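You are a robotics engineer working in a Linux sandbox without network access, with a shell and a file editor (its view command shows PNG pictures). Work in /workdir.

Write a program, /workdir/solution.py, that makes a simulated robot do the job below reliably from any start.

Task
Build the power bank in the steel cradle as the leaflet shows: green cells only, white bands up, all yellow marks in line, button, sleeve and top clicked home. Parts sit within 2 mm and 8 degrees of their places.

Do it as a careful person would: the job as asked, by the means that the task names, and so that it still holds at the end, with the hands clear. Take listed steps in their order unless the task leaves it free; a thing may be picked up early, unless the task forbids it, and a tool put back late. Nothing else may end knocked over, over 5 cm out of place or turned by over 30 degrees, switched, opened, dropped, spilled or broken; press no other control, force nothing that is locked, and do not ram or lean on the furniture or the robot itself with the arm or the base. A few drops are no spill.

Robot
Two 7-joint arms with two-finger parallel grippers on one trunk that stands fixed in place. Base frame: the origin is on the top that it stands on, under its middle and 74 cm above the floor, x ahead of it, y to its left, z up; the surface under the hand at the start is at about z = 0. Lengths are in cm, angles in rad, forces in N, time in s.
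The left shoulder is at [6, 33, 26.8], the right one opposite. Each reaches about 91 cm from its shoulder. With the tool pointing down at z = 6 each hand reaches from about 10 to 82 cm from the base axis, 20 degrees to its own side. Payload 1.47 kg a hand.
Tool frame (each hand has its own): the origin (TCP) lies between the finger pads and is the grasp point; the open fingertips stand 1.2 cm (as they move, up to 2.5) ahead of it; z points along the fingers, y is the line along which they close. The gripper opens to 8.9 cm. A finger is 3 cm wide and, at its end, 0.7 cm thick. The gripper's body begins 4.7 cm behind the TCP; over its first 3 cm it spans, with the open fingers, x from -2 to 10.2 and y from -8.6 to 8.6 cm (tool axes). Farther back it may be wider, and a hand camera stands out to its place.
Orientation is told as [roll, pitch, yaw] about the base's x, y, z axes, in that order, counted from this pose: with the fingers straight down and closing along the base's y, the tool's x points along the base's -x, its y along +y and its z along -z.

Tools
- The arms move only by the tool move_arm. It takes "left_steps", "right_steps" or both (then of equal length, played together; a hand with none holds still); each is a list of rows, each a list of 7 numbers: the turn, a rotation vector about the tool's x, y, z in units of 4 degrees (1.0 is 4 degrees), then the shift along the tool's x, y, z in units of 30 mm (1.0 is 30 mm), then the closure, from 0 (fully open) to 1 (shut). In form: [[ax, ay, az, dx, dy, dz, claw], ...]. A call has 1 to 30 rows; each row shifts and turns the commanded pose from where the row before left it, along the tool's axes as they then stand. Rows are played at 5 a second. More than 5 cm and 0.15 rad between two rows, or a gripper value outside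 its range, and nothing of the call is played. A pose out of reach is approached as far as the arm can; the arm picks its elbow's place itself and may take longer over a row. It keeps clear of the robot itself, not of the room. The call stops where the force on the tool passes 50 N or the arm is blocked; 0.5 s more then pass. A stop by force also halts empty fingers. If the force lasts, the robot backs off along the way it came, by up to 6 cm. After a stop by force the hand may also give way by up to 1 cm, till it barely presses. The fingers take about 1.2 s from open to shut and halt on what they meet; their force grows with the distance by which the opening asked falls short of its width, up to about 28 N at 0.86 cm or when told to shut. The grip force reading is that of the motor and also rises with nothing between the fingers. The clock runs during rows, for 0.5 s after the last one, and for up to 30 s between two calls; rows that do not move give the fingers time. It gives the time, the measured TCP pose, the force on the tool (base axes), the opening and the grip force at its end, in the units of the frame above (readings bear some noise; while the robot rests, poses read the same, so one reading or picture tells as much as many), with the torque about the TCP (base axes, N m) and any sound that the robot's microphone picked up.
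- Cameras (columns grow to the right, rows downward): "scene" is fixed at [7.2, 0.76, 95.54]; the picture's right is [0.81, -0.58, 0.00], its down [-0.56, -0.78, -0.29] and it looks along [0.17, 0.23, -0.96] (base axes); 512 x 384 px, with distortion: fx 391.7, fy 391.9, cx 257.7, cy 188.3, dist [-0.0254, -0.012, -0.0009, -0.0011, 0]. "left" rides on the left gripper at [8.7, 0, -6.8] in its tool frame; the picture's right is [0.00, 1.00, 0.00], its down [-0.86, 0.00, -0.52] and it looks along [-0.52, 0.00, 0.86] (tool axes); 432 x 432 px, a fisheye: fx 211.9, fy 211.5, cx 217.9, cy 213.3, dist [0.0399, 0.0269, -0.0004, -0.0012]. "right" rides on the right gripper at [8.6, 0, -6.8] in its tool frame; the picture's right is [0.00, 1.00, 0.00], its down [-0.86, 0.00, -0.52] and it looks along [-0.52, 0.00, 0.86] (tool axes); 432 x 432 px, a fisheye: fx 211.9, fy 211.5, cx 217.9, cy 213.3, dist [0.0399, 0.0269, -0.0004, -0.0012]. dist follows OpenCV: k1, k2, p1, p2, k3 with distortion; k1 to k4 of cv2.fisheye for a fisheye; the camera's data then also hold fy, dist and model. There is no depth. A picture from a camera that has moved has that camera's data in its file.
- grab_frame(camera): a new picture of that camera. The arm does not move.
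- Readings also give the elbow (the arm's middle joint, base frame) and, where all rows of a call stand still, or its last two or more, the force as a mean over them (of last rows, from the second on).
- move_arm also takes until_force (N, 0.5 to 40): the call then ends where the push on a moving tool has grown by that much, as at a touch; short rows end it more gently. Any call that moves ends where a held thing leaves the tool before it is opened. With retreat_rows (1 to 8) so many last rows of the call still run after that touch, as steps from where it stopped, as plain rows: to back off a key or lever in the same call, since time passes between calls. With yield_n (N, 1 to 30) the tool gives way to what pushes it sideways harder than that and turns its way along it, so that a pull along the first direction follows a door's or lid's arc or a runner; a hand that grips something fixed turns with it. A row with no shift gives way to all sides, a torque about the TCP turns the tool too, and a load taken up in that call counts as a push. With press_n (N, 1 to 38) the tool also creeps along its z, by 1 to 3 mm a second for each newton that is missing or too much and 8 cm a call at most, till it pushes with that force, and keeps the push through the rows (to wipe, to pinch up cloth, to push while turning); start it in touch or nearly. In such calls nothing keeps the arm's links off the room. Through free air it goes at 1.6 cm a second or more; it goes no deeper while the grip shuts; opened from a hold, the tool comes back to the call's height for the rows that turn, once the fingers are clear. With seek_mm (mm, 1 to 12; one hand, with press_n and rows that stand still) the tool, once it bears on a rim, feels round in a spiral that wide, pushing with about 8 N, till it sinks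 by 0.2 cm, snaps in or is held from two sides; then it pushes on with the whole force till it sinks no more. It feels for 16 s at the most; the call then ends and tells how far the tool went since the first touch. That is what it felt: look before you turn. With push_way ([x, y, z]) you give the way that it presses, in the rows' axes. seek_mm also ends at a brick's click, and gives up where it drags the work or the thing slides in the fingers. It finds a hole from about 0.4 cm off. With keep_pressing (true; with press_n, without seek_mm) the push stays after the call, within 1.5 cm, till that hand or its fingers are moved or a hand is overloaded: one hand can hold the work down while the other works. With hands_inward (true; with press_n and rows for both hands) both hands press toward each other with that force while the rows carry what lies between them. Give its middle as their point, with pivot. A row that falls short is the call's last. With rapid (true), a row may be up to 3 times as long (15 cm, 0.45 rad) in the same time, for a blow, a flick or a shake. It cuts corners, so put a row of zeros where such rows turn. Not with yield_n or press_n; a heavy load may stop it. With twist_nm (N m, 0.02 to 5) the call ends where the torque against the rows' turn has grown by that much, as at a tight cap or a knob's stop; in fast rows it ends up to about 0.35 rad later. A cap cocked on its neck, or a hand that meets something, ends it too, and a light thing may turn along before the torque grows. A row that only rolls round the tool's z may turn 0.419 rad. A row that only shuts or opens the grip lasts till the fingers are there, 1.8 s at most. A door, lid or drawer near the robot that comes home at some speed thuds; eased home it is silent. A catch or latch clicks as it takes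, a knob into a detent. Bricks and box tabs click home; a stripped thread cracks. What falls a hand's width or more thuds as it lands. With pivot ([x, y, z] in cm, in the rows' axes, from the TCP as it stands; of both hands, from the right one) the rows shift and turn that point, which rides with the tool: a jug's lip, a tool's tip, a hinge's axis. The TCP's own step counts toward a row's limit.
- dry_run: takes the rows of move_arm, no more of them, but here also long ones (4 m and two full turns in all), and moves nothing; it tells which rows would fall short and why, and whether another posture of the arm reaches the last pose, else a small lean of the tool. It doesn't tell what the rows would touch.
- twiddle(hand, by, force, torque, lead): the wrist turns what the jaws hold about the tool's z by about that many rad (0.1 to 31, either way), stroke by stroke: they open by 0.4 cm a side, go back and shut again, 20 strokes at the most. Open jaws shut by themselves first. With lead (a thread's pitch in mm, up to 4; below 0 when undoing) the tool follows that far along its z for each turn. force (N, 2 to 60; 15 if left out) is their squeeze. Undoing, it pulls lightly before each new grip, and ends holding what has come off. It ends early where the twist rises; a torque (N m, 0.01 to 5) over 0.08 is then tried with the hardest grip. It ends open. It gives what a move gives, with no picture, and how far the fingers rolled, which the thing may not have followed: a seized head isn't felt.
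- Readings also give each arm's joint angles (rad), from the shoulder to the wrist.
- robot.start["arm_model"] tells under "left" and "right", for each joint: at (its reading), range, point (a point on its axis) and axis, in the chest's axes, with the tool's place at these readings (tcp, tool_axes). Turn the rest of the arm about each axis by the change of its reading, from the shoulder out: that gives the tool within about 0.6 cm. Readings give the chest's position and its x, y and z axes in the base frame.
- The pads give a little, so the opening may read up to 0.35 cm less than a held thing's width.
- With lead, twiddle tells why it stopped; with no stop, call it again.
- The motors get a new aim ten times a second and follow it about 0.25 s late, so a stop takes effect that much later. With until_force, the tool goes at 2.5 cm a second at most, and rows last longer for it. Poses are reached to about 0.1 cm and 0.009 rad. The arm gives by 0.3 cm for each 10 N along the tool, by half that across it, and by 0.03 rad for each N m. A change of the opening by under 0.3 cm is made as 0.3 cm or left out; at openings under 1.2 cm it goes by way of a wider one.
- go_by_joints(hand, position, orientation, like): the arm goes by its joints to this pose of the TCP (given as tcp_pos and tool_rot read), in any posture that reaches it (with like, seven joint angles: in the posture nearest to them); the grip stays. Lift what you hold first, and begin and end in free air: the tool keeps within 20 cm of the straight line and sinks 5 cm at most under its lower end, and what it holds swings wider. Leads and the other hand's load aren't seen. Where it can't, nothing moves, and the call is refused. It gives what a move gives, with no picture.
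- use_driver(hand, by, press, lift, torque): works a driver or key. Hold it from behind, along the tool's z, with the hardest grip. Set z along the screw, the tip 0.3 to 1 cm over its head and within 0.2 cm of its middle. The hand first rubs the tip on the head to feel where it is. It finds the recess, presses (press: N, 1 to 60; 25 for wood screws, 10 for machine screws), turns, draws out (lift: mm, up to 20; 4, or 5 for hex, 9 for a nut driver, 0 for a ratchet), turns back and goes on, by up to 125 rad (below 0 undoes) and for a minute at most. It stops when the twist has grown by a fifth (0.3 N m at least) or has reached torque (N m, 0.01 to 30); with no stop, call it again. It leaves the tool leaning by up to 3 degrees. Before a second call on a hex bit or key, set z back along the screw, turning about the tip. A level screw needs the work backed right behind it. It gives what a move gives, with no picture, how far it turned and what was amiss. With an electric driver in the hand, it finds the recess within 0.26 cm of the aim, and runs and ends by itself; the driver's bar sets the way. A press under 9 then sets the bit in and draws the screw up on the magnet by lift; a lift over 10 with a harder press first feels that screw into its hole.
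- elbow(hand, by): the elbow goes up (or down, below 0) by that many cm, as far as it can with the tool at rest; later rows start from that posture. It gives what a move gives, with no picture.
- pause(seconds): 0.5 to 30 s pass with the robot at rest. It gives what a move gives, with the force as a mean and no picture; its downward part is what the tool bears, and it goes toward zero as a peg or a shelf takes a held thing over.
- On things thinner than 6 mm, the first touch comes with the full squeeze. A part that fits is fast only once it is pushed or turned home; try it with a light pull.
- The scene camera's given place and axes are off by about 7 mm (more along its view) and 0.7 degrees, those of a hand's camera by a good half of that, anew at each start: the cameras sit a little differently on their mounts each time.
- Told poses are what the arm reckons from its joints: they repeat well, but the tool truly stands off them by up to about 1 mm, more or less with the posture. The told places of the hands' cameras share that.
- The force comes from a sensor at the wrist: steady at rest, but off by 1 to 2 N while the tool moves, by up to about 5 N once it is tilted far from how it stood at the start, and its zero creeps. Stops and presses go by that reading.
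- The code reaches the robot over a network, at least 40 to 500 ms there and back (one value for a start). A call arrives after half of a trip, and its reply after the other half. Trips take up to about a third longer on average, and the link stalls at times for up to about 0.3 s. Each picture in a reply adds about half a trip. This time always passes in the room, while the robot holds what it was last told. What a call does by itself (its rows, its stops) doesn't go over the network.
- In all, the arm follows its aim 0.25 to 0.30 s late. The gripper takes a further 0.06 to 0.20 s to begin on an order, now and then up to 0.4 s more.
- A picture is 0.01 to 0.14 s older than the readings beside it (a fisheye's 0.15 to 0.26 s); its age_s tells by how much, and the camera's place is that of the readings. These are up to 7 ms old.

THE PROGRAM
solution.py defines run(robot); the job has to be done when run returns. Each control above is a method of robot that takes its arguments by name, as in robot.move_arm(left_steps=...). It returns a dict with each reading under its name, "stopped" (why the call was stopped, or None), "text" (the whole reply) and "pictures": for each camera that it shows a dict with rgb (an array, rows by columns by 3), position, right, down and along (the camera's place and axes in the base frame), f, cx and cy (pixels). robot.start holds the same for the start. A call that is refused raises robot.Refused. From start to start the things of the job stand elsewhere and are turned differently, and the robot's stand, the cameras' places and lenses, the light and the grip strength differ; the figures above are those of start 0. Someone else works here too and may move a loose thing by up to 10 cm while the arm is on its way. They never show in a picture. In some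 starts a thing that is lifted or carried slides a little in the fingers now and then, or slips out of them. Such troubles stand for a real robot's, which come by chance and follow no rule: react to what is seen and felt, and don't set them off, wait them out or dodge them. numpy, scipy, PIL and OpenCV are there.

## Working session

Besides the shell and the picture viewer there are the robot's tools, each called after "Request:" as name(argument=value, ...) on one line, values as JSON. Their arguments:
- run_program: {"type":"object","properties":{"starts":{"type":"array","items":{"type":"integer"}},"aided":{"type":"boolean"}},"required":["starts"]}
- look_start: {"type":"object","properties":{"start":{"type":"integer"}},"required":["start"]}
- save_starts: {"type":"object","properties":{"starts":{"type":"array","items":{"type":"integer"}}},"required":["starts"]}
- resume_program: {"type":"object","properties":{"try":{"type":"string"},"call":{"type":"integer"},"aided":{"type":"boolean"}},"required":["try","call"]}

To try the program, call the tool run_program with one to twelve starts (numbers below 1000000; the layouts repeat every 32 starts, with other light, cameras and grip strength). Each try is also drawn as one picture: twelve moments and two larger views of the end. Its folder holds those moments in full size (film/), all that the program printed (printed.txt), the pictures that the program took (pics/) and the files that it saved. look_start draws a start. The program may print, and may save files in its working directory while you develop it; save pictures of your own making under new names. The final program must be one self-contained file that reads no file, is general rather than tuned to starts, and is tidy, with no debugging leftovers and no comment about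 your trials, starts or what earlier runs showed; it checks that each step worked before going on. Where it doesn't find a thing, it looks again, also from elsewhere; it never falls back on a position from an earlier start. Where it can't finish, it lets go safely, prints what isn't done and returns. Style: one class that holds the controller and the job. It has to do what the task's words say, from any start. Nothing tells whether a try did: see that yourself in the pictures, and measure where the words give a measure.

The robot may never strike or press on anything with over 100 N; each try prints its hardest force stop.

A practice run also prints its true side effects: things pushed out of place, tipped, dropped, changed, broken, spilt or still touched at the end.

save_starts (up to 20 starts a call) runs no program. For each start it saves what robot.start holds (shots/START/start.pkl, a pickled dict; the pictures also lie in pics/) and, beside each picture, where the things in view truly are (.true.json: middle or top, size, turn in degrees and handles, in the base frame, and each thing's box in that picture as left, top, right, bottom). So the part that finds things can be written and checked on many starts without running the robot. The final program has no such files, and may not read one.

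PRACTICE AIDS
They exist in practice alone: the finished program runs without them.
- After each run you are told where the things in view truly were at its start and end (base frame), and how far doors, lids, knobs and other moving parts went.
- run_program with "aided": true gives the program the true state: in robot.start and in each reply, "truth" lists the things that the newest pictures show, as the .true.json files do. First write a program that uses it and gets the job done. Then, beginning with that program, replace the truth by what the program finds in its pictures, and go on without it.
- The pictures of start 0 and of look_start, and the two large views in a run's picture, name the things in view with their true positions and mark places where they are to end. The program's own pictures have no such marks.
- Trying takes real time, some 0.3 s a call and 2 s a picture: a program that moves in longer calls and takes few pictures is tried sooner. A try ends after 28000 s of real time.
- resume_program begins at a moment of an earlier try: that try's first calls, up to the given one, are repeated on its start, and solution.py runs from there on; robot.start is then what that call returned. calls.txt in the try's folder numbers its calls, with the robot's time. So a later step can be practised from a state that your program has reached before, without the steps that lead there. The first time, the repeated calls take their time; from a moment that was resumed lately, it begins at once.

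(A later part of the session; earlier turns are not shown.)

```bash
cd /workdir; cat src/m4.py
```

```text
    # ------------------------------------------------------------------ looking round

    def look(self):
        self.call("pause", seconds=0.5)
        picture = self.call("grab_frame", camera=self.hand)["pictures"][self.hand]
        view = self.view_of(picture, self.hand)
        self.study(view)
        old, self.last_view[self.hand] = self.last_view[self.hand], view
        old.rgb, old.edges, old.shades = None, None, old.shades.astype(np.float16)
        self.viewpoints.append(view.told[:3, 3])
        return view

    def go(self, plan):
        self.travel(plan.posture, self.surroundings(self.opening(), load=self.load_of(self.held)))

    def plan_way(self, way, world, posture=None):
        """The best posture for a way of the tool: near the given one and not far from the usual."""
        posture = self.joints() if posture is None else posture
        usual = np.r_[self.arms[self.hand].usual[:6], posture[6]]
        return self.posture_along(way, world, (posture + usual) / 2)

    def look_for(self, points, weights, normals=None):
        """Looks from the new place that shows the most of these points."""
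        gaps = np.linalg.norm(points[:, None] - points, axis=2)
        centre = points[(np.exp(-0.5 * (gaps / 12) ** 2) @ weights).argmax()]
        sight = Record(**vars(self.last_view[self.hand]))
        gripper, others = np.vstack(self.hand_spheres(self.opening())), self.others(self.held)
        gripper = gripper[np.linalg.norm(gripper[:, :3] - self.lens[self.hand][:3, 3], axis=1) > 6]
        options = []
        shifts = np.arange(-16, 17, 8)
        for x, y, yaw, z in itertools.product(shifts, shifts, np.arange(8) * np.pi / 4, (15, 21)):
            tool = flat_pose(centre[0] + x, centre[1] + y, yaw, z) @ pose(turn=TOOL_DOWN)
            sight.told = tool @ self.lens[self.hand]
            sight.robot = np.c_[apply(tool, gripper[:, :3]), gripper[:, 3]]
            worth = weights * self.clearness(sight, points, others)
            if normals is not None:
                towards = sight.told[:3, 3] - points
                facing = (towards * normals).sum(1) / np.linalg.norm(towards, axis=1)
                worth *= np.clip(2.5 * facing - 0.5, 0, 1)
            been = np.linalg.norm(np.reshape(self.viewpoints[-8:], (-1, 3)) - sight.told[:3, 3], axis=1)
            options.append((worth.sum() * np.prod(1 - 0.8 * np.exp(-0.5 * (been / 5) ** 2)), tool))
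        self.unseen[np.linalg.norm(self.patches[:, :2] - centre[:2], axis=1) < 9] *= 0.7
        world, plans = self.surroundings(self.opening()), []
        for worth, tool in sorted(options, key=lambda option: -option[0]):
            if worth <= 0 or len(plans) > 14 or plans and worth < 0.5 * plans[0].worth:
                break
            plan = self.plan_way([tool], world)
            if plan and plan.room > 0.8:
                plan.worth = worth
                plans.append(plan)
        if not plans:
            return False
        self.go(max(plans, key=lambda plan: plan.worth / (2.5 + plan.cost)))
        self.look()
        return True

    def find_cradle(self):
        """Looks for the cradle from where the hands are, turning the wrists if need be."""
        for hand in self.arms:
            self.last_view[hand] = self.view_of(self.robot.start["pictures"][hand], hand)
            self.lens[hand] = inverse(self.tool(hand)) @ self.last_view[hand].told
            self.study(self.last_view[hand])
        starts = {hand: self.tool(hand) for hand in self.arms}
        for lean, hand, turn in itertools.product((0, 0.3), self.arms, (-1.3, 1.3, -2.6, 2.6, 0)):
            if self.stack:
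                break
            self.hand = hand
            tool = starts[hand] @ pose(turn=(0, 0, turn)) @ pose(turn=(0, lean, 0))
            plan = self.posture_along([tool], self.surroundings(FULL_OPENING), self.joints())
            if plan and plan.room > 0 and np.abs(plan.posture - self.joints())[:6].max() < 0.7:
                self.go(plan)
                self.look()
        if not self.stack:
            raise Setback("the cradle is nowhere to be seen")

    def lacking(self):
        """The kinds of which fewer parts are known for sure than the power bank needs."""
        sure = [*self.stack, *(thing for thing in self.loose if len(thing.sightings) > 1)]
        return [kind for kind in PARTS if sum(thing.kind is kind for thing in sure) < kind.count]

    def find(self, kind):
        """Looks round till all parts are known, and which way round one of this kind is."""
        def appeal(part):
            return ((part.pose[2, 2] > 0.9) + 0.3 * np.mean([seen.quality for seen in part.sightings])
                    - 0.005 * np.linalg.norm(self.middle(part) - self.tool()[:3, 3]))

        for attempt in range(40):
            doubtful = [self.middle(t) + t.kind.height * UP for t in self.loose if len(t.sightings) < 2]
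            choice = [t for t in self.loose if t.kind is kind and len(t.sightings) > 1]
            if self.lacking() and (doubtful or self.unseen.max() > 0.05) and (attempt < 8 or not choice):
                worth = self.unseen > 0.1 * self.unseen.max()
                weights = np.r_[self.unseen[worth], np.full(len(doubtful), 3.0)]
                if self.look_for(np.vstack([self.patches[worth], *doubtful]), weights) or not choice:
                    continue
            if not choice:
                break
            thing = max(choice, key=appeal)
            if not thing.rivals or attempt > 30:
                return thing
            signs = [(apply(T, mark.spots), mark.normals @ T[:3, :3].T)
                     for T in (thing.pose, *thing.rivals) for mark in kind.signs]
            spots, normals = (np.vstack(values) for values in zip(*signs))
            if not self.look_for(spots, np.ones(len(spots)), normals):
                return thing
        if self.strikes % 2:
            self.change_hands()
        self.tumbled.add(kind.name)
        self.unseen[:] = 1.0
        self.strikes += 1
        raise Setback(f"no {kind.name} is to be seen")

    def plan_rest(self):
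        """A posture in which this arm waits, high up and out of the other one's way."""
        arm, world = self.arms[self.hand], self.surroundings(FULL_OPENING)
        tools = [flat_pose(*arm.foot[:2], bearing) @ flat_pose(30, 0, yaw, 48) @ pose(turn=TOOL_DOWN)
                 for bearing in np.arange(-0.5, 1.1, 0.5) * np.sign(arm.foot[1]) for yaw in (0, 1.6, -1.6)]
        postures = np.vstack([self.postures_for(tool)[::2] for tool in tools])
        room = np.minimum(self.arm_room(postures, world), self.hand_room(self.tools_at(postures), world))

        def worth(posture):
            spheres = self.body_spheres(self.hand, posture)[np.count_nonzero(arm.link < 2):]
            low = spheres[spheres[:, 2] < 52]
            gaps = [(np.linalg.norm(low[:, :2] - spot, axis=1) - low[:, 3]).min()
                    for spot in (self.stack[0].pose[:2, 3], (18, 0.3 * arm.foot[1]))]
            return np.minimum(gaps, 18).sum() - 3 * np.linalg.norm((posture - arm.usual) * JOINT_WEIGHTS)
        return max(postures[room > 2], key=worth, default=self.joints())

    def change_hands(self):
        """Sends the working arm to its rest and goes on with the other one."""
        arm = self.arms[self.hand]
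        self.go(Record(posture=arm.rest))
        self.hand = OTHER[self.hand]

    # ------------------------------------------------------------------ taking a part

    @staticmethod
    def load_of(thing):
        """A thing in the hand as spheres in the tool frame."""
        if thing is None:
            return None
        half = np.ptp(thing.kind.hull, axis=0) / 2
        radius = min(half.min(), 1.3)
        spots = [np.linspace(radius - h, h - radius, int(np.ceil(h / radius))) for h in half]
        centres = thing.kind.hull.min(0) + half + list(itertools.product(*spots))
        return np.c_[apply(thing.in_hand, centres), np.full(len(centres), radius)]

    def raised(self, tool, height):
        """A pose of the tool so much higher: straight up, or slanting away from an arm's foot."""
        away = min((tool[:2, 3] - arm.foot[:2] for arm in self.arms.values()), key=np.linalg.norm)
        distance = np.linalg.norm(away)
        return pose((*away / distance * min(0.3 * height, 0.9) * (distance < 12), height)) @ tool

    def way_down(self, tool, height):
        """Poses on the way down to a pose of the tool."""
        return [self.raised(tool, h) for h in np.linspace(height, 0, int(height / 1.8) + 2)]

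    def headroom(self, tool, opening, load=None):
        """How far the tool has to rise for hand and load to be above all loose parts."""
        spheres = np.vstack([*self.hand_spheres(opening), *([] if load is None else [load])])
        return CLEAR_HEIGHT + 0.3 - (apply(tool, spheres[:, :3])[:, 2] - spheres[:, 3]).min()

    def feel_down(self, goal, step=0.3):
        """Goes toward a pose till the hand touches something; tells whether it got there."""
        for _ in range(4):
            before = self.tool()[:3, 3]
            stopped = self.line(goal, step, until_force=4.5)["stopped"]
            self.check_hold()
            if not stopped or np.linalg.norm(self.tool()[:3, 3] - goal[:3, 3]) < 0.1:
                return True
            if np.linalg.norm(self.tool()[:3, 3] - before) < 0.15:
                break
        return False

    def rise(self, least=0.0):
        """Lifts the hand straight up, till it and its load are above all loose parts."""
        height = max(least, self.headroom(self.tool(), self.opening(), self.load_of(self.held)))
        first, last = (self.raised(self.tool(), h) for h in (min(height, 3.0), height))
        for goal in [first] * bool(np.any(first[:2, 3] != self.tool()[:2, 3])) + [last] * 3:
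            if self.tool()[2, 3] < goal[2, 3] - 0.3:
                self.line(goal, 1.5)
                self.check_hold()

    def check_hold(self):
        """Raises a Setback if the fingers have closed further on the part that they held."""
        held = self.held
        if not held or self.opening() > held.width - 0.35:
            return
        self.call("pause", seconds=2.0)
        if self.opening() > 0.6 * held.width:
            held.width = self.opening()
            self.gauge_held(self.look(), 2.0)
            raise Setback(f"the {held.kind.name} slid in the fingers")
        held.pose, held.sightings, self.held = self.tool() @ held.in_hand, [], None
        self.tumbled.add(held.kind.name)
        self.lose(held)
        self.set_fingers(6.0)
        raise Setback(f"the {held.kind.name} slipped out of the fingers")

    def refit(self, view, things, frame, spread, search=False):
        """Corrects the poses of things to what this view shows; tells whether it shows them.

        With search it also starts from beside them, so as not to take one edge for the next.
        """
        others, found = self.others(*things), []
        for x, y in itertools.product((0, -0.22, 0.22) if search else (0,), repeat=2):
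            shift = flat_pose(x, y)
            guesses = [Record(kind=thing.kind, pose=shift @ thing.pose) for thing in things]
            seen = self.fit(view, guesses, shift @ frame, spread, others)
            if seen:
                found.append((seen.support - 0.15 * np.hypot(x, y), seen.move @ shift))
        support, move = max(found, key=lambda entry: entry[0], default=(0, None))
        if support > 0.3:
            for thing in things:
                thing.pose = move @ thing.pose
        return support > 0.3

    def gauge_held(self, view, slide):
        """Measures how the part sits in the fingers; it may have slid down so far, and swung."""
        held, tool = self.held, self.tool()
        spread = [0.08, 0.08, 0.3, 0.005, 0.04, 0.01] if slide else [0.1, 0.06, 0.04, 0.003, 0.01, 0.01]
        held.pose = tool @ held.in_hand
        frame = pose(apply(tool, (0, 0, tip_ahead(held.width) - 0.6)), tool[:3, :3])
        others, found = self.others(held), []
        for drop in np.arange(0, slide + 0.01, 0.3):
            guess = Record(kind=held.kind, pose=pose(-drop * UP) @ held.pose)
            seen = self.fit(view, [guess], frame, spread, others)
            if seen:
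                found.append((seen.support - 0.1 * drop, seen.move @ guess.pose))
        support, fitted = max(found, key=lambda entry: entry[0], default=(0, None))
        if support > 0.3:
            held.in_hand = inverse(tool) @ fitted
        return support

    def approach(self, thing, grip, gape):
        """Brings the fingers to a loose part, checking on the way down that it still is there."""
        self.set_fingers(gape)
        self.go(grip.plan)
        planned = grip.goal
        top = apply(thing.pose, thing.kind.hull)[:, 2].max()
        over = top + 1.0 + self.headroom(planned, gape) - CLEAR_HEIGHT
        upright = thing.kind.round and abs(thing.pose[2, 2]) > 0.7
        spread = [0.15, 0.15, 0.01, 0.002, 0.002, 1e-4 if upright else 0.03]
        for height in (over, 0.0, None):
            view = self.look()
            known, frame = any(thing is t for t in self.loose), pose(self.middle(thing))
            seen = known and not thing.misses and self.refit(view, [thing], frame, spread, search=True)
            if known and not seen:
                self.lose(thing, 4.0)
            goal = thing.pose @ grip.tool
            if (not seen or np.linalg.norm(goal[:3, 3] - planned[:3, 3]) > 0.8
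                    or np.linalg.norm(turn_between(goal, planned)) > 0.25):
                raise Setback(f"the {thing.kind.name} is not where it was")
            if height is None:
                self.line(goal)
            elif not self.feel_down(self.raised(goal, height), 0.6 if height else 0.3):
                raise Setback(f"the fingers met something beside the {thing.kind.name}")
            elif not gape:
                break
        if gape and np.linalg.norm(self.tool()[:3, 3] - goal[:3, 3]) > 0.35:
            self.arms[self.hand].shunned.append(self.joints())
            raise Setback(f"the hand fell short of the {thing.kind.name}")
        return goal

    def take(self, thing, grip):
        """Picks a loose part up and measures how it sits in the fingers."""
        gape = grip.width + 1.4
        goal = self.approach(thing, grip, gape)
        self.set_fingers(0)
        if abs(self.opening() - grip.width) > 0.3:
            self.set_fingers(gape)
            self.lose(thing)
            raise Setback(f"the fingers did not close on the {thing.kind.name} as they should")
        error = inverse(self.tool()) @ goal
        error = pose(error[:3, 3] * (1, 0, 1), turn_between(np.eye(4), error) * (0, 1, 0))
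        self.loose = [t for t in self.loose if t is not thing]
        self.landmarks.append(thing)
        self.held = Record(kind=thing.kind, width=grip.width, stand=grip.stand, tries=grip.tries,
                           in_hand=error @ inverse(grip.tool) @ grip.spin)
        self.failed_grips.pop()
        self.gauge_held(self.look(), 0)
        self.rise()

    # ------------------------------------------------------------------ building

    def seat_of(self, step):
        """Where a step's part belongs, going by the part that guides it in."""
        guide = next(thing for thing in self.stack if thing.kind is step.on)
        place = inverse(self.stack[0].pose) @ guide.pose @ inverse(guide.seat)
        yaw = (yaw_of(place) + np.pi / 4) % (np.pi / 2) - np.pi / 4
        middle = apply(place, guide.seat[:3, 3] + guide.kind.middle)
        return self.stack[0].pose @ flat_pose(*middle[:2], yaw) @ step.seat

    def tool_at(self, step, turn, foot, in_hand):
        """The tool's pose that holds the part over its seat, its foot at this height."""
        return self.seat_of(step) @ flat_pose(0, 0, turn, foot - step.seat[2, 3]) @ inverse(in_hand)

    def stack_top(self):
        """The height of the build so far; the cap's posts stand out above its plate."""
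        return max(t.pose[2, 3] + (1.6 if t.kind is CAP else t.kind.height) for t in self.stack)

    def plan_seating(self, step, held, posture):
        """The cheapest way, from a posture, of bringing a part so held down onto its seat."""
        world = self.surroundings(held.width + 0.8, ignore=self.stack)
        hover, plans = max(self.stack_top() + 1.5, CLEAR_HEIGHT + 0.5), []
        for turn in step.turns:
            tool = self.tool_at(step, turn, step.let_go, held.in_hand)
            plan = self.plan_way(self.way_down(tool, hover - step.let_go), world, posture)
            if plan:
                plan.turn, plan.hover = turn, hover
                plans.append(plan)
        return min(plans, key=lambda plan: plan.cost, default=None)

    def plan_grip(self, thing, tool, width, pull=None):
        """A grip, given in the thing's frame, with the posture to begin it from; None if blocked."""
        goal, gape = thing.pose @ tool, width and width + 1.4
        way = self.way_down(goal, max(4.0, self.headroom(goal, gape)))
        if pull is not None:
            way += [pose(share * pull) @ goal for share in (0.35, 0.7, 1)]
            way += self.way_down(way[-1], self.headroom(goal, gape))[-2::-1]
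        plan = self.plan_way(way, self.surroundings(gape, ignore=[thing]))
        doubt = sum(np.exp(-np.sum(np.square([*(T[:3, 3] - goal[:3, 3]) / 2, *turn_between(T, goal) / 0.4])))
                    for T in self.failed_grips)
        return plan and Record(hand=self.hand, tool=tool, goal=goal, width=width, pull=pull, plan=plan,
                               room=plan.room, cost=plan.cost + 6 * doubt,
                               spin=np.eye(4), stand=np.eye(4), tries=0)

    def building_grip(self, thing, step):
        """The best grip from above by which a standing part can be both taken and seated."""
        kind, grips = thing.kind, []
        if thing.pose[2, 2] < 0.95:
            return None
        x, y, tips = kind.hold
        yaws = range(0, 360, 30) if kind.round else (90, 270) if kind is BOARD else range(0, 360, 90)
        for beside in (1.0, -1.0) if kind is BUTTON else (0.0,):  # the button sits close to the sockets
            down = pose((-beside, 0, tips + tip_ahead(kind.width)), TOOL_DOWN)
            tools = [flat_pose(x, y, yaw) @ down for yaw in np.radians(yaws)]
            found = filter(None, (self.plan_grip(thing, tool, kind.width) for tool in tools))
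            for grip in sorted(found, key=lambda grip: grip.cost)[:2 if kind.round else 4]:
                if kind.round:
                    grip.spin = flat_pose(0, 0, yaw_of(grip.tool) + np.pi * (beside >= 0))
                held = Record(width=kind.width, in_hand=inverse(grip.tool) @ grip.spin)
                seating = self.plan_seating(step, held, grip.plan.posture)
                if seating:
                    grip.room, grip.tries = min(grip.room, seating.room), 2
                    grip.worth = 3.5 - grip.cost / 4 - seating.cost / 4 - 1.5 * max(0, 1 - grip.room)
                    grips.append(grip)
        return max(grips, key=lambda grip: grip.worth, default=None)

    def with_either_hand(self, planner, *arguments):
        """The grips that a planner finds for the working hand and, short of room, for the other."""
        working, grips = self.hand, []
        for self.hand in (working, OTHER[working]):
            grip = planner(*arguments)
            if grip:
                grip.worth += 0.3 * (self.hand == working)
                grips.append(grip)
                easy = grip.room > 0.8 and grip.cost < 9 and abs(grip.plan.posture[4]) < 1.5
                if easy and grip.stand[2, 2] > 0.3:
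                    break
        self.hand = working
        return grips

    def fetch(self, step):
        """Finds a step's part and takes it up, to seat it or else to set it down in a better way."""
        thing = self.find(step.kind)
        grips = self.with_either_hand(self.building_grip, thing, step)
        if not any(grip.room > 0.3 and grip.cost < 12 for grip in grips):
            grips += self.with_either_hand(self.turning_grip, thing)
        if not any(grip.room > 0.3 and grip.cost < 12 for grip in grips):
            grips += self.with_either_hand(self.pulling_grip, thing)
        if not grips:
            self.lose(thing, 4.0)
            raise Setback(f"neither hand can get at the {thing.kind.name}")
        grip = max(grips, key=lambda grip: grip.worth)
        if grip.hand != self.hand:
            self.change_hands()
        for _ in range(4 - self.views_taken[self.hand]):
            self.look_for(np.array([self.middle(t) + t.kind.height * UP for t in self.loose + self.stack]),
                          np.array([1.0 + 3 * (t is thing) for t in self.loose + self.stack]))
        self.failed_grips.append(grip.goal)
        if grip.pull is None:
            self.take(thing, grip)
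        else:
            self.pull(thing, grip)

    def gauge_stack(self, view, step):
        """Measures the part that guides this step's part in, together with what it stands on."""
        guide = next(thing for thing in self.stack if thing.kind is step.on)
        frame = pose(self.middle(guide))
        self.refit(view, self.stack[1:] or self.stack, frame, [0.1, 0.1, 0.02, 0.002, 0.002, 0.02], True)
        if len(self.stack) > 2:
            self.refit(view, [guide], frame, [0.03, 0.03, 0.01, 0.002, 0.002, 0.01])

    def foot_height(self):
        return (self.tool() @ self.held.in_hand)[2, 3]

    def press(self, force, **options):
        """Pushes down, giving way sideways; tells whether something clicked."""
        return "snap" in self.play(self.still(8), press_n=force, **options or {"yield_n": 1.5})["text"]

    def ease(self):
        self.play(self.still(6), press_n=1.5, yield_n=1)

    def click_home(self):
        """Pushes harder and harder till there is a click."""
        clicked = any(self.press(force) for force in (9, 15, 21, 27, 34))
        self.ease()
        return clicked

    def lower_in(self, step, turn):
        """Lowers the held part into its place; tells whether it went in."""
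        def tool_at(foot):
            return self.tool_at(step, turn, foot, self.held.in_hand)

        self.line(tool_at(self.foot_height()))
        drop = step.kind is CELL
        self.feel_down(tool_at(step.let_go - (0 if drop else 0.7)), 0.15)
        for options in ({}, {"seek_mm": 3}):
            if self.foot_height() > step.let_go + 0.25:
                self.press(8, **options)
                self.ease()
                self.check_hold()
        return self.foot_height() < step.let_go + 0.3

    def install(self, step):
        """Brings the held part to its place, lets it go there and checks it."""
        plan = self.plan_seating(step, self.held, self.joints())
        if plan is None:
            raise Setback(f"the {step.kind.name} cannot be brought to its place as it is held")
        self.go(plan)
        for foot in (plan.hover, step.rim + 0.5):
            self.line(self.tool_at(step, plan.turn, self.foot_height(), self.held.in_hand))
            self.feel_down(self.tool_at(step, plan.turn, foot, self.held.in_hand))
            view = self.look()
            self.check_hold()
            self.gauge_held(view, 0.9)
            self.gauge_stack(view, step)
        self.clicks = 0
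        if not self.lower_in(step, plan.turn) and not self.clicks:
            self.rise(plan.hover - self.foot_height())
            raise Setback(f"the {step.kind.name} did not go in")
        if step.click and not step.fingertips and not self.clicks and not self.click_home():
            self.rise(plan.hover - self.foot_height())
            raise Setback(f"the {step.kind.name} did not click")
        seat = self.seat_of(step) @ flat_pose(0, 0, plan.turn)
        self.set_fingers(self.held.width + 0.8)
        self.held = None
        self.stack.append(Record(kind=step.kind, pose=seat, seat=step.seat, sightings=[]))
        self.rise(4.0)

    def push_home(self, step):
        """Pushes the topmost part home with both fingertips on its rim."""
        self.set_fingers(step.fingertips)
        seat = self.stack[-1].pose
        quarters = np.round(yaw_of(inverse(seat) @ self.tool() @ pose(turn=TOOL_DOWN)) / (np.pi / 2))
        height = step.kind.height + tip_ahead(step.fingertips)
        rim = seat @ flat_pose(0, 0, quarters * np.pi / 2, height) @ pose(turn=TOOL_DOWN)
        self.line(pose(1.5 * UP) @ rim)
        self.feel_down(pose(-0.5 * UP) @ rim, 0.15)
        clicked = self.clicks or self.click_home()
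        proud = self.tool()[2, 3] - rim[2, 3]
        self.rise(4.0)
        if not clicked or abs(proud) > 0.25:
            self.strikes += 1
            raise Setback(f"the {step.kind.name} has not clicked home")

    def shows_seated(self, view, step):
        """Whether a view shows the topmost part in its place."""
        thing = self.stack[-1]
        self.gauge_stack(view, step)
        spread = [0.1, 0.1, 0.02, 0.002, 0.002, 1e-4 if thing.kind.round else 0.03]
        seen = self.refit(view, [thing], pose(self.middle(thing)), spread)
        return seen and self.filled(view, thing, self.others(thing))[1] > 0.4

    def finish(self, step):
        """Pushes the topmost part home if need be, and checks in pictures that it is in place."""
        if step.fingertips and not self.clicks:
            self.push_home(step)
        self.set_fingers(7.0)
        thing = self.stack[-1]
        self.look()
        for _ in range(3):
            if self.shows_seated(self.last_view[self.hand], step):
                return
            self.look_for(apply(thing.pose, [(0, 0, thing.kind.height + 0.1)]), np.ones(1))
        self.tumbled.add(thing.kind.name)
        self.lose(self.stack.pop())
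        raise Setback(f"the {step.kind.name} is not seen in its place")

    def carry_out(self, step):
        """Does one step of the leaflet, going about it anew after each setback."""
        done, self.failed_grips, self.strikes = len(self.stack), [], 0
        for arm in self.arms.values():
            arm.shunned = []
        for _ in range(40):
            try:
                self.check_hold()
                self.rise()
                if len(self.stack) > done:
                    return self.finish(step)
                if not self.held:
                    self.fetch(step)
                elif self.held.tries:
                    self.held.tries -= 1
                    self.install(step)
                else:
                    self.put_down(step)
            except (Setback, self.robot.Refused) as setback:
                print(f"Setback: {setback}.")
            if self.strikes > 3:
                break
        raise Setback(f"the {step.kind.name} could not be put in")

    def get_ready(self):
        """Finds the cradle and sends the arm that is farther from it to its rest."""
        self.find_cradle()
        cradle = self.stack[0].pose[:3, 3]
        self.hand = max(self.arms, key=lambda hand: np.linalg.norm(self.arms[hand].foot - cradle))
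        self.arms[self.hand].rest = self.plan_rest()
        self.change_hands()
        self.arms[self.hand].rest = self.plan_rest()

    def withdraw(self, step):
        """Sets down whatever is still held and takes the hand away from the bench."""
        mishaps = suppress(Setback, self.robot.Refused)
        with mishaps:
            if self.held:
                self.put_down(step)
        with mishaps:
            if self.held:
                self.feel_down(pose(-self.tool()[2, 3] * UP) @ self.tool())
                self.set_fingers(self.held.width + 1.4)
                self.held = None
        with mishaps:
            self.rise()
            if self.arms[self.hand].rest is not None:
                self.change_hands()

    def build(self):
        """Does the whole job, or as much of it as it can, and tells what is left."""
        left = list(STEPS)
        try:
            self.get_ready()
            while left:
                self.carry_out(left[0])
                left.pop(0)
            print("The power bank is built.")
        except (Setback, self.robot.Refused) as setback:
            print(f"Gave up: {setback}. Not done: {', '.join(step.kind.name for step in left)}.")
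        finally:
            self.withdraw(left[0] if left else None)
```

```bash
cd /workdir; cat src/m5.py; cat dev.py; cat rp.py
```

```text
    # ------------------------------------------------------------------ moving a part elsewhere

    def free_spots(self, thing):
        """Places on the table that are seen to be free and are easy to reach, best first."""
        room = self.box_gaps(self.patches + UP, self.surroundings(0, ignore=[thing]))
        reaches = [np.linalg.norm(self.patches - arm.foot, axis=1) for arm in self.arms.values()]
        own = np.linalg.norm(self.patches - self.arms[self.hand].foot, axis=1)
        x, y, _ = apply(inverse(self.stack[0].pose), self.patches).T
        worth = (np.minimum(room, 8) - 0.4 * np.maximum(32 - np.min(reaches, axis=0), 0)
                 - 0.3 * np.maximum(own - 62, 0) - 0.3 * np.maximum(-14 - x, 0) - 0.3 * np.maximum(y - 6, 0)
                 - 0.08 * np.linalg.norm(self.patches - self.middle(thing), axis=1) - 5 * self.unseen)
        worth[(room < 4) | (y < -28) | (y > 12) | (x > 15)] = -np.inf
        spots = []
        while len(spots) < 12 and np.isfinite(worth.max()):
            spots.append(self.patches[worth.argmax()])
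            worth[np.linalg.norm(self.patches - spots[-1], axis=1) < 5] = -np.inf
        return spots

    def drop_height(self, tool, width):
        """How far above the table a part is to be let go for the gripper's body to stay clear."""
        body = self.hand_spheres(width + 1.4)[0]
        return max(0.0, 0.7 - (apply(tool, body[:, :3])[:, 2] - body[:, 3]).min())

    def putting_plans(self, thing, held, posture):
        """Ways down to free spots for a part so held, best first; held.stand is how it is to stand."""
        world = self.surroundings(held.width + 1.4, ignore=[thing])
        for spot in self.free_spots(thing):
            plans = []
            for yaw in np.arange(12) * np.pi / 6:
                part = self.resting(held.kind, flat_pose(0, 0, yaw) @ held.stand, spot)
                tool = part @ inverse(held.in_hand)
                tool = pose(self.drop_height(tool, held.width) * UP) @ tool
                height = max(self.headroom(tool, held.width, self.load_of(held)),
                             self.headroom(tool, held.width + 1.4))
                plan = self.plan_way(self.way_down(tool, height), world, posture)
                if plan and plan.room > 0.5:
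                    plan.tool = tool
                    plans.append(plan)
            yield from sorted(plans, key=lambda plan: plan.cost)[:2 if held.stand[2, 2] > 0.3 else 8]

    def prospect(self, thing, step):
        """The room, up to 1 cm, for the grip that a part would need next; -1 if there is none."""
        if thing.pose[2, 2] > 0.95:
            grips = self.with_either_hand(self.building_grip, thing, step)
        elif thing.pose[2, 2] > 0.3:  # let go, it tips over onto its foot
            return 1
        else:
            grips = filter(None, (self.plan_grip(thing, option.tool, option.width)
                                  for option in self.leaning_grips(thing)[:12] if option.turn))
        return max((min(grip.room, 1) for grip in grips), default=-1)

    def put_down(self, step):
        """Sets the held part down on a free spot from which it can be built in, if there is one."""
        held, plans = self.held, []
        for plan in self.putting_plans(held, held, self.joints()):
            self.held = None
            plans.append((self.prospect(Record(kind=held.kind, pose=plan.tool @ held.in_hand), step), plan))
            self.held = held
            if plans[-1][0] == 1:
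                break
        if not plans:
            lean = (held.stand @ inverse(held.in_hand))[2, 0]
            ease = held.in_hand[1, :3] * -0.08 * np.sign(lean)
            held.stand = held.stand @ pose(turn=ease)
            raise Setback(f"there is no free spot for the {held.kind.name}")
        plan = max(plans, key=lambda entry: entry[0])[1]
        self.go(plan)
        self.feel_down(pose(1.2 * UP) @ plan.tool, 0.8)
        self.feel_down(pose(-0.5 * UP) @ plan.tool, 0.15)
        held.pose, held.sightings, self.held = self.tool() @ held.in_hand, [], None
        self.set_fingers(held.width + 1.4)
        self.call("pause", seconds=1.0)
        self.rise()
        self.tumbled.add(held.kind.name)
        self.lose(held, 4.0)
        self.look()

    def level_closings(self, thing):
        """Level directions along which the fingers could close on a part.

        Each comes with the part's width there, the point to aim at and how low the tips may go.
        """
        kind, (x, y, z) = thing.kind, thing.pose[:3, :3].T
        aim = apply(thing.pose, np.add(kind.hold, 0.5 * UP) if z[2] > 0.95 else kind.middle)
        if kind.round and abs(z[2]) > 0.7:
            ways = [(spin(z, angle) @ x, kind.width, aim, 0) for angle in np.arange(12) * np.pi / 12]
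        elif kind.round:
            ways = [(np.cross(z, UP) / np.linalg.norm(z[:2]), kind.width, aim, 0), (z, kind.height, aim, 0)]
        elif kind is BOARD and z[2] > 0.95:  # across the sockets, a finger has to stay above the switch
            ways = [(x, kind.width, aim, 0), (y, 1.5, aim + 0.4 * UP, 0.95)]
        elif kind is BOARD:
            ways = [(x, 3.8, aim, 0), (y, 3.8, aim, 0)]
        else:
            ways = [(x, kind.width, aim, 0), (y, kind.width, aim, 0), (z, kind.height, aim, 0)]
        return [(side * way, *rest) for way, *rest in ways for side in (1, -1) if abs(way[2]) < 0.3]

    @staticmethod
    def righting_turns(thing, closing):
        """Turns about a closing direction after which a part, let go, ends up nearer to upright."""
        kind, up = thing.kind, thing.pose[:3, 2]
        if up[2] > 0.95 or abs(closing @ up) > 0.5:
            return {0.0}
        needed = np.arctan2(np.cross(up, UP) @ closing, up[2])
        slender = kind.height / kind.width
        most = (2.09, 1.92) if slender < 0.6 else (np.pi / 2, 1.1) if slender < 1.4 else (np.pi / 2,)
        ways = (1, -1) if up[2] < -0.95 else (np.sign(needed),)
        return {0.0, *(way * min(abs(needed), turn) for turn in most for way in ways)}

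    def leaning_grips(self, thing):
        """Grips that lean this way or that, each with a turn toward upright, best first."""
        grips, feet = [], [arm.foot[:2] for arm in self.arms.values()]
        for closing, width, aim, floor in self.level_closings(thing):
            down = np.cross(closing, np.cross(closing, UP)) / np.linalg.norm(closing[:2])
            straight = pose(aim, np.column_stack([np.cross(closing, down), closing, down]))
            shifts = (0, 1.4, -1.4) if abs(thing.pose[2, 2]) > 0.95 and width > 3.5 else (0,)
            pads = list(itertools.product((-1.5, 1.5), (-1 - width / 2, 1 + width / 2), [0.4]))
            for turn, lean, shift in itertools.product(self.righting_turns(thing, closing), LEANS, shifts):
                stand, found = pose(turn=closing * turn) @ pose(turn=thing.pose[:3, :3]), []
                handy = (4 * abs(turn) - 0.4 * abs(shift) - floor
                         - max(0, -lean, -lean - turn) - 0.5 * max(0, lean, lean + turn))
                for beside in (0, 0.5, -0.5, 0.9, -0.9, 1.2, -1.2) if -0.9 < lean + turn < 1.33 else ():
                    tool = straight @ pose((shift, 0, 0), (0, lean, 0)) @ pose((beside, 0, 0))
                    put = self.resting(thing.kind, stand, (0, 0, 0)) @ inverse(thing.pose) @ tool
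                    depth = min(0.8, *((T[2, 3] - 1.5 * abs(T[2, 0]) - 0.12 - floor) / -T[2, 2]
                                       for T in (tool, put)))
                    apart = np.linalg.norm(apply(tool, pads)[:, None, :2] - feet, axis=2).min()
                    if depth > 0.1:
                        found.append((handy - 0.6 * beside ** 2 - 1.5 * max(0, 9.5 - apart), depth, tool))
                if found:
                    worth, deepest, tool = max(found, key=lambda way: way[0] + 3 * min(way[1], 0.5))
                    for depth in {deepest, min(deepest, 0.2)}:
                        grip = inverse(thing.pose) @ tool @ pose((0, 0, depth - tip_ahead(width)))
                        grips.append(Record(worth=worth + 3 * min(depth, 0.5), tool=grip,
                                            width=width, stand=stand, turn=turn))
        return sorted(grips, key=lambda grip: -grip.worth)

    def turning_grip(self, thing):
        """The best grip by which this hand can move a part to a free spot, nearer to upright."""
        grips, can_put = [], {}
        for option in self.leaning_grips(thing):
            if sum(grip.worth > option.worth - 0.2 for grip in grips) > 3:
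                break
            put = self.resting(thing.kind, option.stand, (0, 0, 0)) @ option.tool
            way = round(put[2, 0], 1), round(put[2, 3] * 2)
            drop = self.drop_height(put, option.width)
            clear = drop <= (1.4 if abs(option.turn) > 1.8 else 0) and can_put.get(way, True)
            grip = clear and self.plan_grip(thing, option.tool, option.width)
            if not grip:
                continue
            grip.kind, grip.in_hand, grip.stand = thing.kind, inverse(option.tool), option.stand
            grip.worth = option.worth - drop - grip.cost / 4 - 1.5 * max(0, 1 - grip.room)
            if way not in can_put:
                can_put[way] = any(self.putting_plans(thing, grip, grip.plan.posture))
            if can_put[way]:
                grips.append(grip)
        return max(grips, key=lambda grip: grip.worth, default=None)

    def pulling_grip(self, thing):
        """The best way for the shut fingertips to draw a low part out of a tight spot."""
        points = apply(thing.pose, thing.kind.hull)
        top, middle = points[:, 2].max(), self.middle(thing)
        if top > 2:
            return None
        ways = spin(UP, np.arange(16) * np.pi / 8)[:, :, 0]
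        paths = middle + ways[:, None] * np.linspace(0, 5, 6)[:, None]
        gaps = self.box_gaps(paths, self.surroundings(0, ignore=[thing]))
        for arm in self.arms.values():
            gaps = np.minimum(gaps, np.linalg.norm(paths - arm.foot, axis=2) - 7)
        radius = np.linalg.norm(points - middle, axis=1).max()
        free = (gaps[:, 1:].min(1) > np.minimum(radius + 0.3, gaps[:, 0])) & (gaps[:, -1] > gaps[:, 0] + 1)
        free &= apply(inverse(self.stack[0].pose), paths[:, -1])[:, 1] > -32  # short of the table's edge
        face, grips = points[points[:, 2] > top - 0.05], []
        slants = [((0, lean, 0), (1.4 * np.sign(lean), 0)) for lean in np.radians((-35, -15, 15, 35, 55))]
        slants += [((lean, 0, 0), (0, -0.6 * np.sign(lean))) for lean in np.radians((-45, -30, 30, 45))]
        for i in sorted(np.flatnonzero(free), key=lambda i: -gaps[i, -1]):
            spot = face.mean(0) + ways[i] * max(0, 0.3 * np.ptp(face @ ways[i]) - 0.4)
            for yaw, (turn, edge) in itertools.product(np.arange(12) * np.pi / 6, slants):
                tool = pose(spot) @ flat_pose(0, 0, yaw) @ pose(turn=TOOL_DOWN) @ pose(turn=turn)
                tool = inverse(thing.pose) @ tool @ pose((*edge, -tip_ahead(0)))
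                grip = self.plan_grip(thing, tool, 0, 5 * ways[i])
                if grip:
                    grip.worth = -1.5 + 0.2 * gaps[i, -1] - grip.cost / 4 - 1.5 * max(0, 1 - grip.room)
                    grips.append(grip)
            if sum(grip.room > 0.5 for grip in grips) > 5:
                break
        return max(grips, key=lambda grip: grip.worth, default=None)

    def pull(self, thing, grip):
        """Draws a part over the table, pressing lightly on its top, and looks where it has gone."""
        goal = self.approach(thing, grip, 0)
        self.feel_down(pose(-0.8 * UP) @ goal, 0.15)
        rows = self.still(4) + self.rows(pose(grip.pull) @ self.tool(), 0.4)
        self.play(rows, press_n=8, push_way=(-self.tool()[2, :3]).tolist())
        self.rise()
        self.lose(thing, 6.0)
        self.set_fingers(7.0)
        self.look()


NAMES={'steel cradle':'cradle','black cell shell':'shell','green cell':'cell','white contact cap':'cap','blue charge board':'board','orange button':'button','teal sleeve':'sleeve','black top cap':'top'}
class Dev(PowerBankBuilder):
    def __init__(self,robot):
        super().__init__(robot); self.log=[]; self.dumps=[]; self.truth=robot.start.get('truth',[]); self.ncall=0; self.npic=0
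    def loc(self,p): return apply(inverse(self.stack[0].pose),p) if self.stack else np.array(p)
    def say(self,*a): print('[%d t%.0f p%d]'%(self.ncall,self.state['t'],self.npic),*a)
    def call(self,control,**a):
        try: r=super().call(control,**a)
        except self.robot.Refused as e:
            self.log.append((control,a,None)); self.say('REFUSED',control,e,self.joints(),np.array(a.get('like',[]))); raise
        self.ncall+=1; self.log.append((control,a,r))
        if control=='grab_frame': self.truth=r.get('truth',[]); self.npic+=1
        ex=[l.split('; the commanded')[0][:170] for l in r['text'].split('\n') if not l.startswith(('left_','right_','t:','chest','left joints','truth','picture','head pan'))]
        ex=[e for e in ex if e and not e.startswith(('paused','forces'))]
        if control!='grab_frame' and (r.get('stopped') or 'heard' in r['text'] or 'press_n' in a):
            self.say('   ',control,{k:v for k,v in a.items() if k in('press_n','seek_mm')} or '','tcp',self.loc(self.tool()[:3,3]),'foot %.2f'%self.foot_height() if self.held else '','F',self.reading('ft_force'),'op',self.opening(),[e.replace('the force on the tool changed by as much as was asked','touch') for e in ex])
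        return r
    def err(self,thing):
        c=[t for t in self.truth if NAMES.get(t['name'])==thing.kind.name]
        if not c: return ''
        m=apply(thing.pose,[0,0,c[0]['size'][2]/2] if c[0]['tilt']<30 else thing.kind.middle); t=min(c,key=lambda t:np.linalg.norm(m-t['centre']))
        dy=np.degrees(wrap(yaw_of(thing.pose)-np.radians(t['yaw'])))
        if thing.kind.round: dy=0
        if thing.kind is SLEEVE: dy=(dy+45)%90-45
        return '%s err %s %.1f tilt %.0f/%d'%(thing.kind.name,self.loc(m)-self.loc(t['centre']),dy,np.degrees(np.arccos(np.clip(thing.pose[2,2],-1,1))),t['tilt'])
    def look_for(self,*a):
        t0=time.process_time(); r=super().look_for(*a)
        self.say('look_for',len(a[0]),r,self.loc(self.tool()[:3,3]),'lack',[k.name for k in self.lacking()],'n',len(self.loose),'cpu %.1f'%(time.process_time()-t0)); return r
    def lose(self,thing,*a): self.say('LOSE',thing.kind.name,self.loc(self.middle(thing)),len(thing.sightings),self.err(thing)); super().lose(thing,*a)
    def take(self,thing,grip):
        self.say('== take',self.hand,self.err(thing),self.loc(self.middle(thing)),'cost %.1f room %.1f tries %d'%(grip.cost,grip.room,grip.tries)); super().take(thing,grip)
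    def pull(self,thing,grip):
        self.say('== pull',self.hand,self.err(thing),self.loc(self.middle(thing)),'cost %.1f room %.1f'%(grip.cost,grip.room),grip.pull); super().pull(thing,grip)
        self.say('  pulled',[(self.loc(t['centre']),t['tilt']) for t in self.truth if NAMES.get(t['name'])==thing.kind.name])
    def gauge_held(self,view,spread):
        b=self.held.in_hand.copy(); r=super().gauge_held(view,spread); self.held.pose=self.tool()@self.held.in_hand
        self.say('  held s%.2f'%r,self.held.in_hand[:3,3]-b[:3,3],np.degrees(b[:3,:3]@turn_between(b,self.held.in_hand)),self.err(self.held)); return r
    def gauge_stack(self,view,step):
        self.dumps.append(dict(n=self.npic,hand=view.hand,mount=self.mounts[view.hand].copy(),step=[s is step for s in STEPS].index(True),stack=[(t.kind.name,t.pose.copy(),t.seat) for t in self.stack],others=[(t.kind.name,t.pose.copy()) for t in self.others(*self.stack)],robot=view.robot))
        b=self.seat_of(step); super().gauge_stack(view,step); g=next(t for t in self.stack if t.kind is step.on)
        self.say('  stack',self.loc(self.seat_of(step)[:3,3])[:2],'moved',(self.loc(self.seat_of(step)[:3,3])-self.loc(b[:3,3]))[:2],self.err(g))
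    def shows_seated(self,view,step):
        t=self.stack[-1]; r=super().shows_seated(view,step); o=self.others(t)
        s=self.fit(view,[t],pose(self.middle(t)),[0.05,0.05,0.3,0.05,0.05,1e-4],o)
        self.say('  DONE',r,self.err(t),'sup %.2f'%s.support if s else None,s and s.change,'fill %.2f %.2f'%self.filled(view,t,o)); return r
    def change_hands(self): super().change_hands(); self.say('HAND',self.hand)
    def turning_grip(self,thing):
        t0=time.process_time(); g=super().turning_grip(thing)
        if g:
            T=thing.pose@g.tool; P=g.stand@g.tool
            self.say('  turning',self.hand,self.err(thing),'lean %.0f -> %.0f'%(np.degrees(np.arcsin(T[2,0])),np.degrees(np.arcsin(P[2,0]))),'w',g.width,'worth %.1f room %.1f q5 %.1f'%(g.worth,g.room,g.plan.posture[4]),'cpu %.1f'%(time.process_time()-t0))
        else: self.say('  turning NONE',self.hand,self.err(thing),self.loc(self.middle(thing)),'cpu %.1f'%(time.process_time()-t0))
        return g
    def put_down(self,step):
        k=self.held.kind; super().put_down(step); self.say('  put down',self.loc(self.tool()[:3,3]),[(self.loc(t['centre']),t['tilt']) for t in self.truth if NAMES.get(t['name'])==k.name])
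    def route(self,a,b,w):
        t0=time.process_time(); p=super().route(a,b,w)
        if p is None or len(p)>2:
            T=self.tools_at(np.vstack([np.linspace(x,y,10) for x,y in zip(p,p[1:])])) if p else None
            self.say('  route',p and len(p),'zmax %.0f lean %.0f'%(T[:,2,3].max(),np.degrees(np.arccos(np.clip(-T[:,2,2],-1,1))).max()) if p else '','cpu %.1f'%(time.process_time()-t0))
        return p


def run(robot):
    global time
    import pickle,time,traceback
    np.set_printoptions(precision=2,suppress=True,linewidth=200)
    import sys; out=sys.stdout; sys.stdout=open('dev.txt','w',buffering=1)
    j=Dev(robot)
    try: j.build()
    except Exception: print(traceback.format_exc())
    j.say('END',len(j.stack),'cpu %.0f'%time.process_time(),'MB',__import__('resource').getrusage(0).ru_maxrss//1024,'mount',j.mounts['left'][:3,3])
    pickle.dump(j.dumps,open('dumps.pkl','wb')); pickle.dump((robot.start,j.log),open('log.pkl','wb')); sys.stdout.close(); sys.stdout=out
    print('stack',len(j.stack),'setbacks',open('dev.txt').read().count('Setback:'))
import os; os.environ['OMP_NUM_THREADS']='1'; os.environ['OPENBLAS_NUM_THREADS']='1'
import pickle,time,sys,glob,importlib.util
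import numpy as np,cv2
cv2.setNumThreads(1); np.set_printoptions(precision=2,suppress=True,linewidth=200)
def module(path='solution.py'):
    spec=importlib.util.spec_from_file_location('sol',path); m=importlib.util.module_from_spec(spec); sys.modules['sol']=m; spec.loader.exec_module(m); m.time=time; return m
class Stop(Exception): pass
class Fake:
    class Refused(Exception): pass
    def __init__(s,start,log,upto): s.start=start; s.log=log; s.i=0; s.upto=upto
    def __getattr__(s,name):
        def f(**a):
            if s.i>=min(s.upto,len(s.log)): raise Stop('end')
            c,b,r=s.log[s.i]
            if c!=name: raise Stop(f'diverged at {s.i}: {name} vs {c}')
            s.i+=1
            if r is None: raise s.Refused("refused")
            return r
        return f
def logof(run): return pickle.load(open(glob.glob(f'runs/*{run}*/log.pkl')[-1],'rb'))
def replay(run,upto=9999,path='solution.py',quiet=True,hook=None):
    m=module(path); start,log=logof(run); j=m.Dev(Fake(start,log,upto))
    if quiet: j.say=lambda *a:None
    if hook: hook(m,j)
    try: j.build()
    except Stop as e: print('stop:',e)
    return m,j
def crop(rgb,uv,half=None,size=300,gamma=.7,dots=True):
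    c=((uv.max(0)+uv.min(0))/2); h=half or np.ptp(uv,axis=0).max()/2+14; z=size/(2*h)
    M=np.array([[z,0,size/2-z*c[0]],[0,z,size/2-z*c[1]]],float)
    im=cv2.warpAffine((255*(np.clip(rgb,0,255)/255.)**gamma).astype(np.uint8),M,(size,size),flags=cv2.INTER_CUBIC)
    if dots:
        for p in uv@M[:,:2].T+M[:,2]: cv2.circle(im,(int(p[0]*8),int(p[1]*8)),8,(255,0,0),-1,shift=3)
    return im
def overlay(j,v,things,others=(),**k):
    P,a=j.shown_edges(v,things,others)
    if not len(P): P=np.array([j.middle(things[0])])
    return crop(v.rgb,j.project(v,P),**k)
def sheet(ims,n,name='v/a.png'):
    ims=ims+[ims[0]*0]*(-len(ims)%n); cv2.imwrite(name,np.vstack([np.hstack(ims[i:i+n]) for i in range(0,len(ims),n)])[...,::-1])
def label(im,s): cv2.putText(im,s,(3,14),0,.45,(255,255,0),1); return im
```

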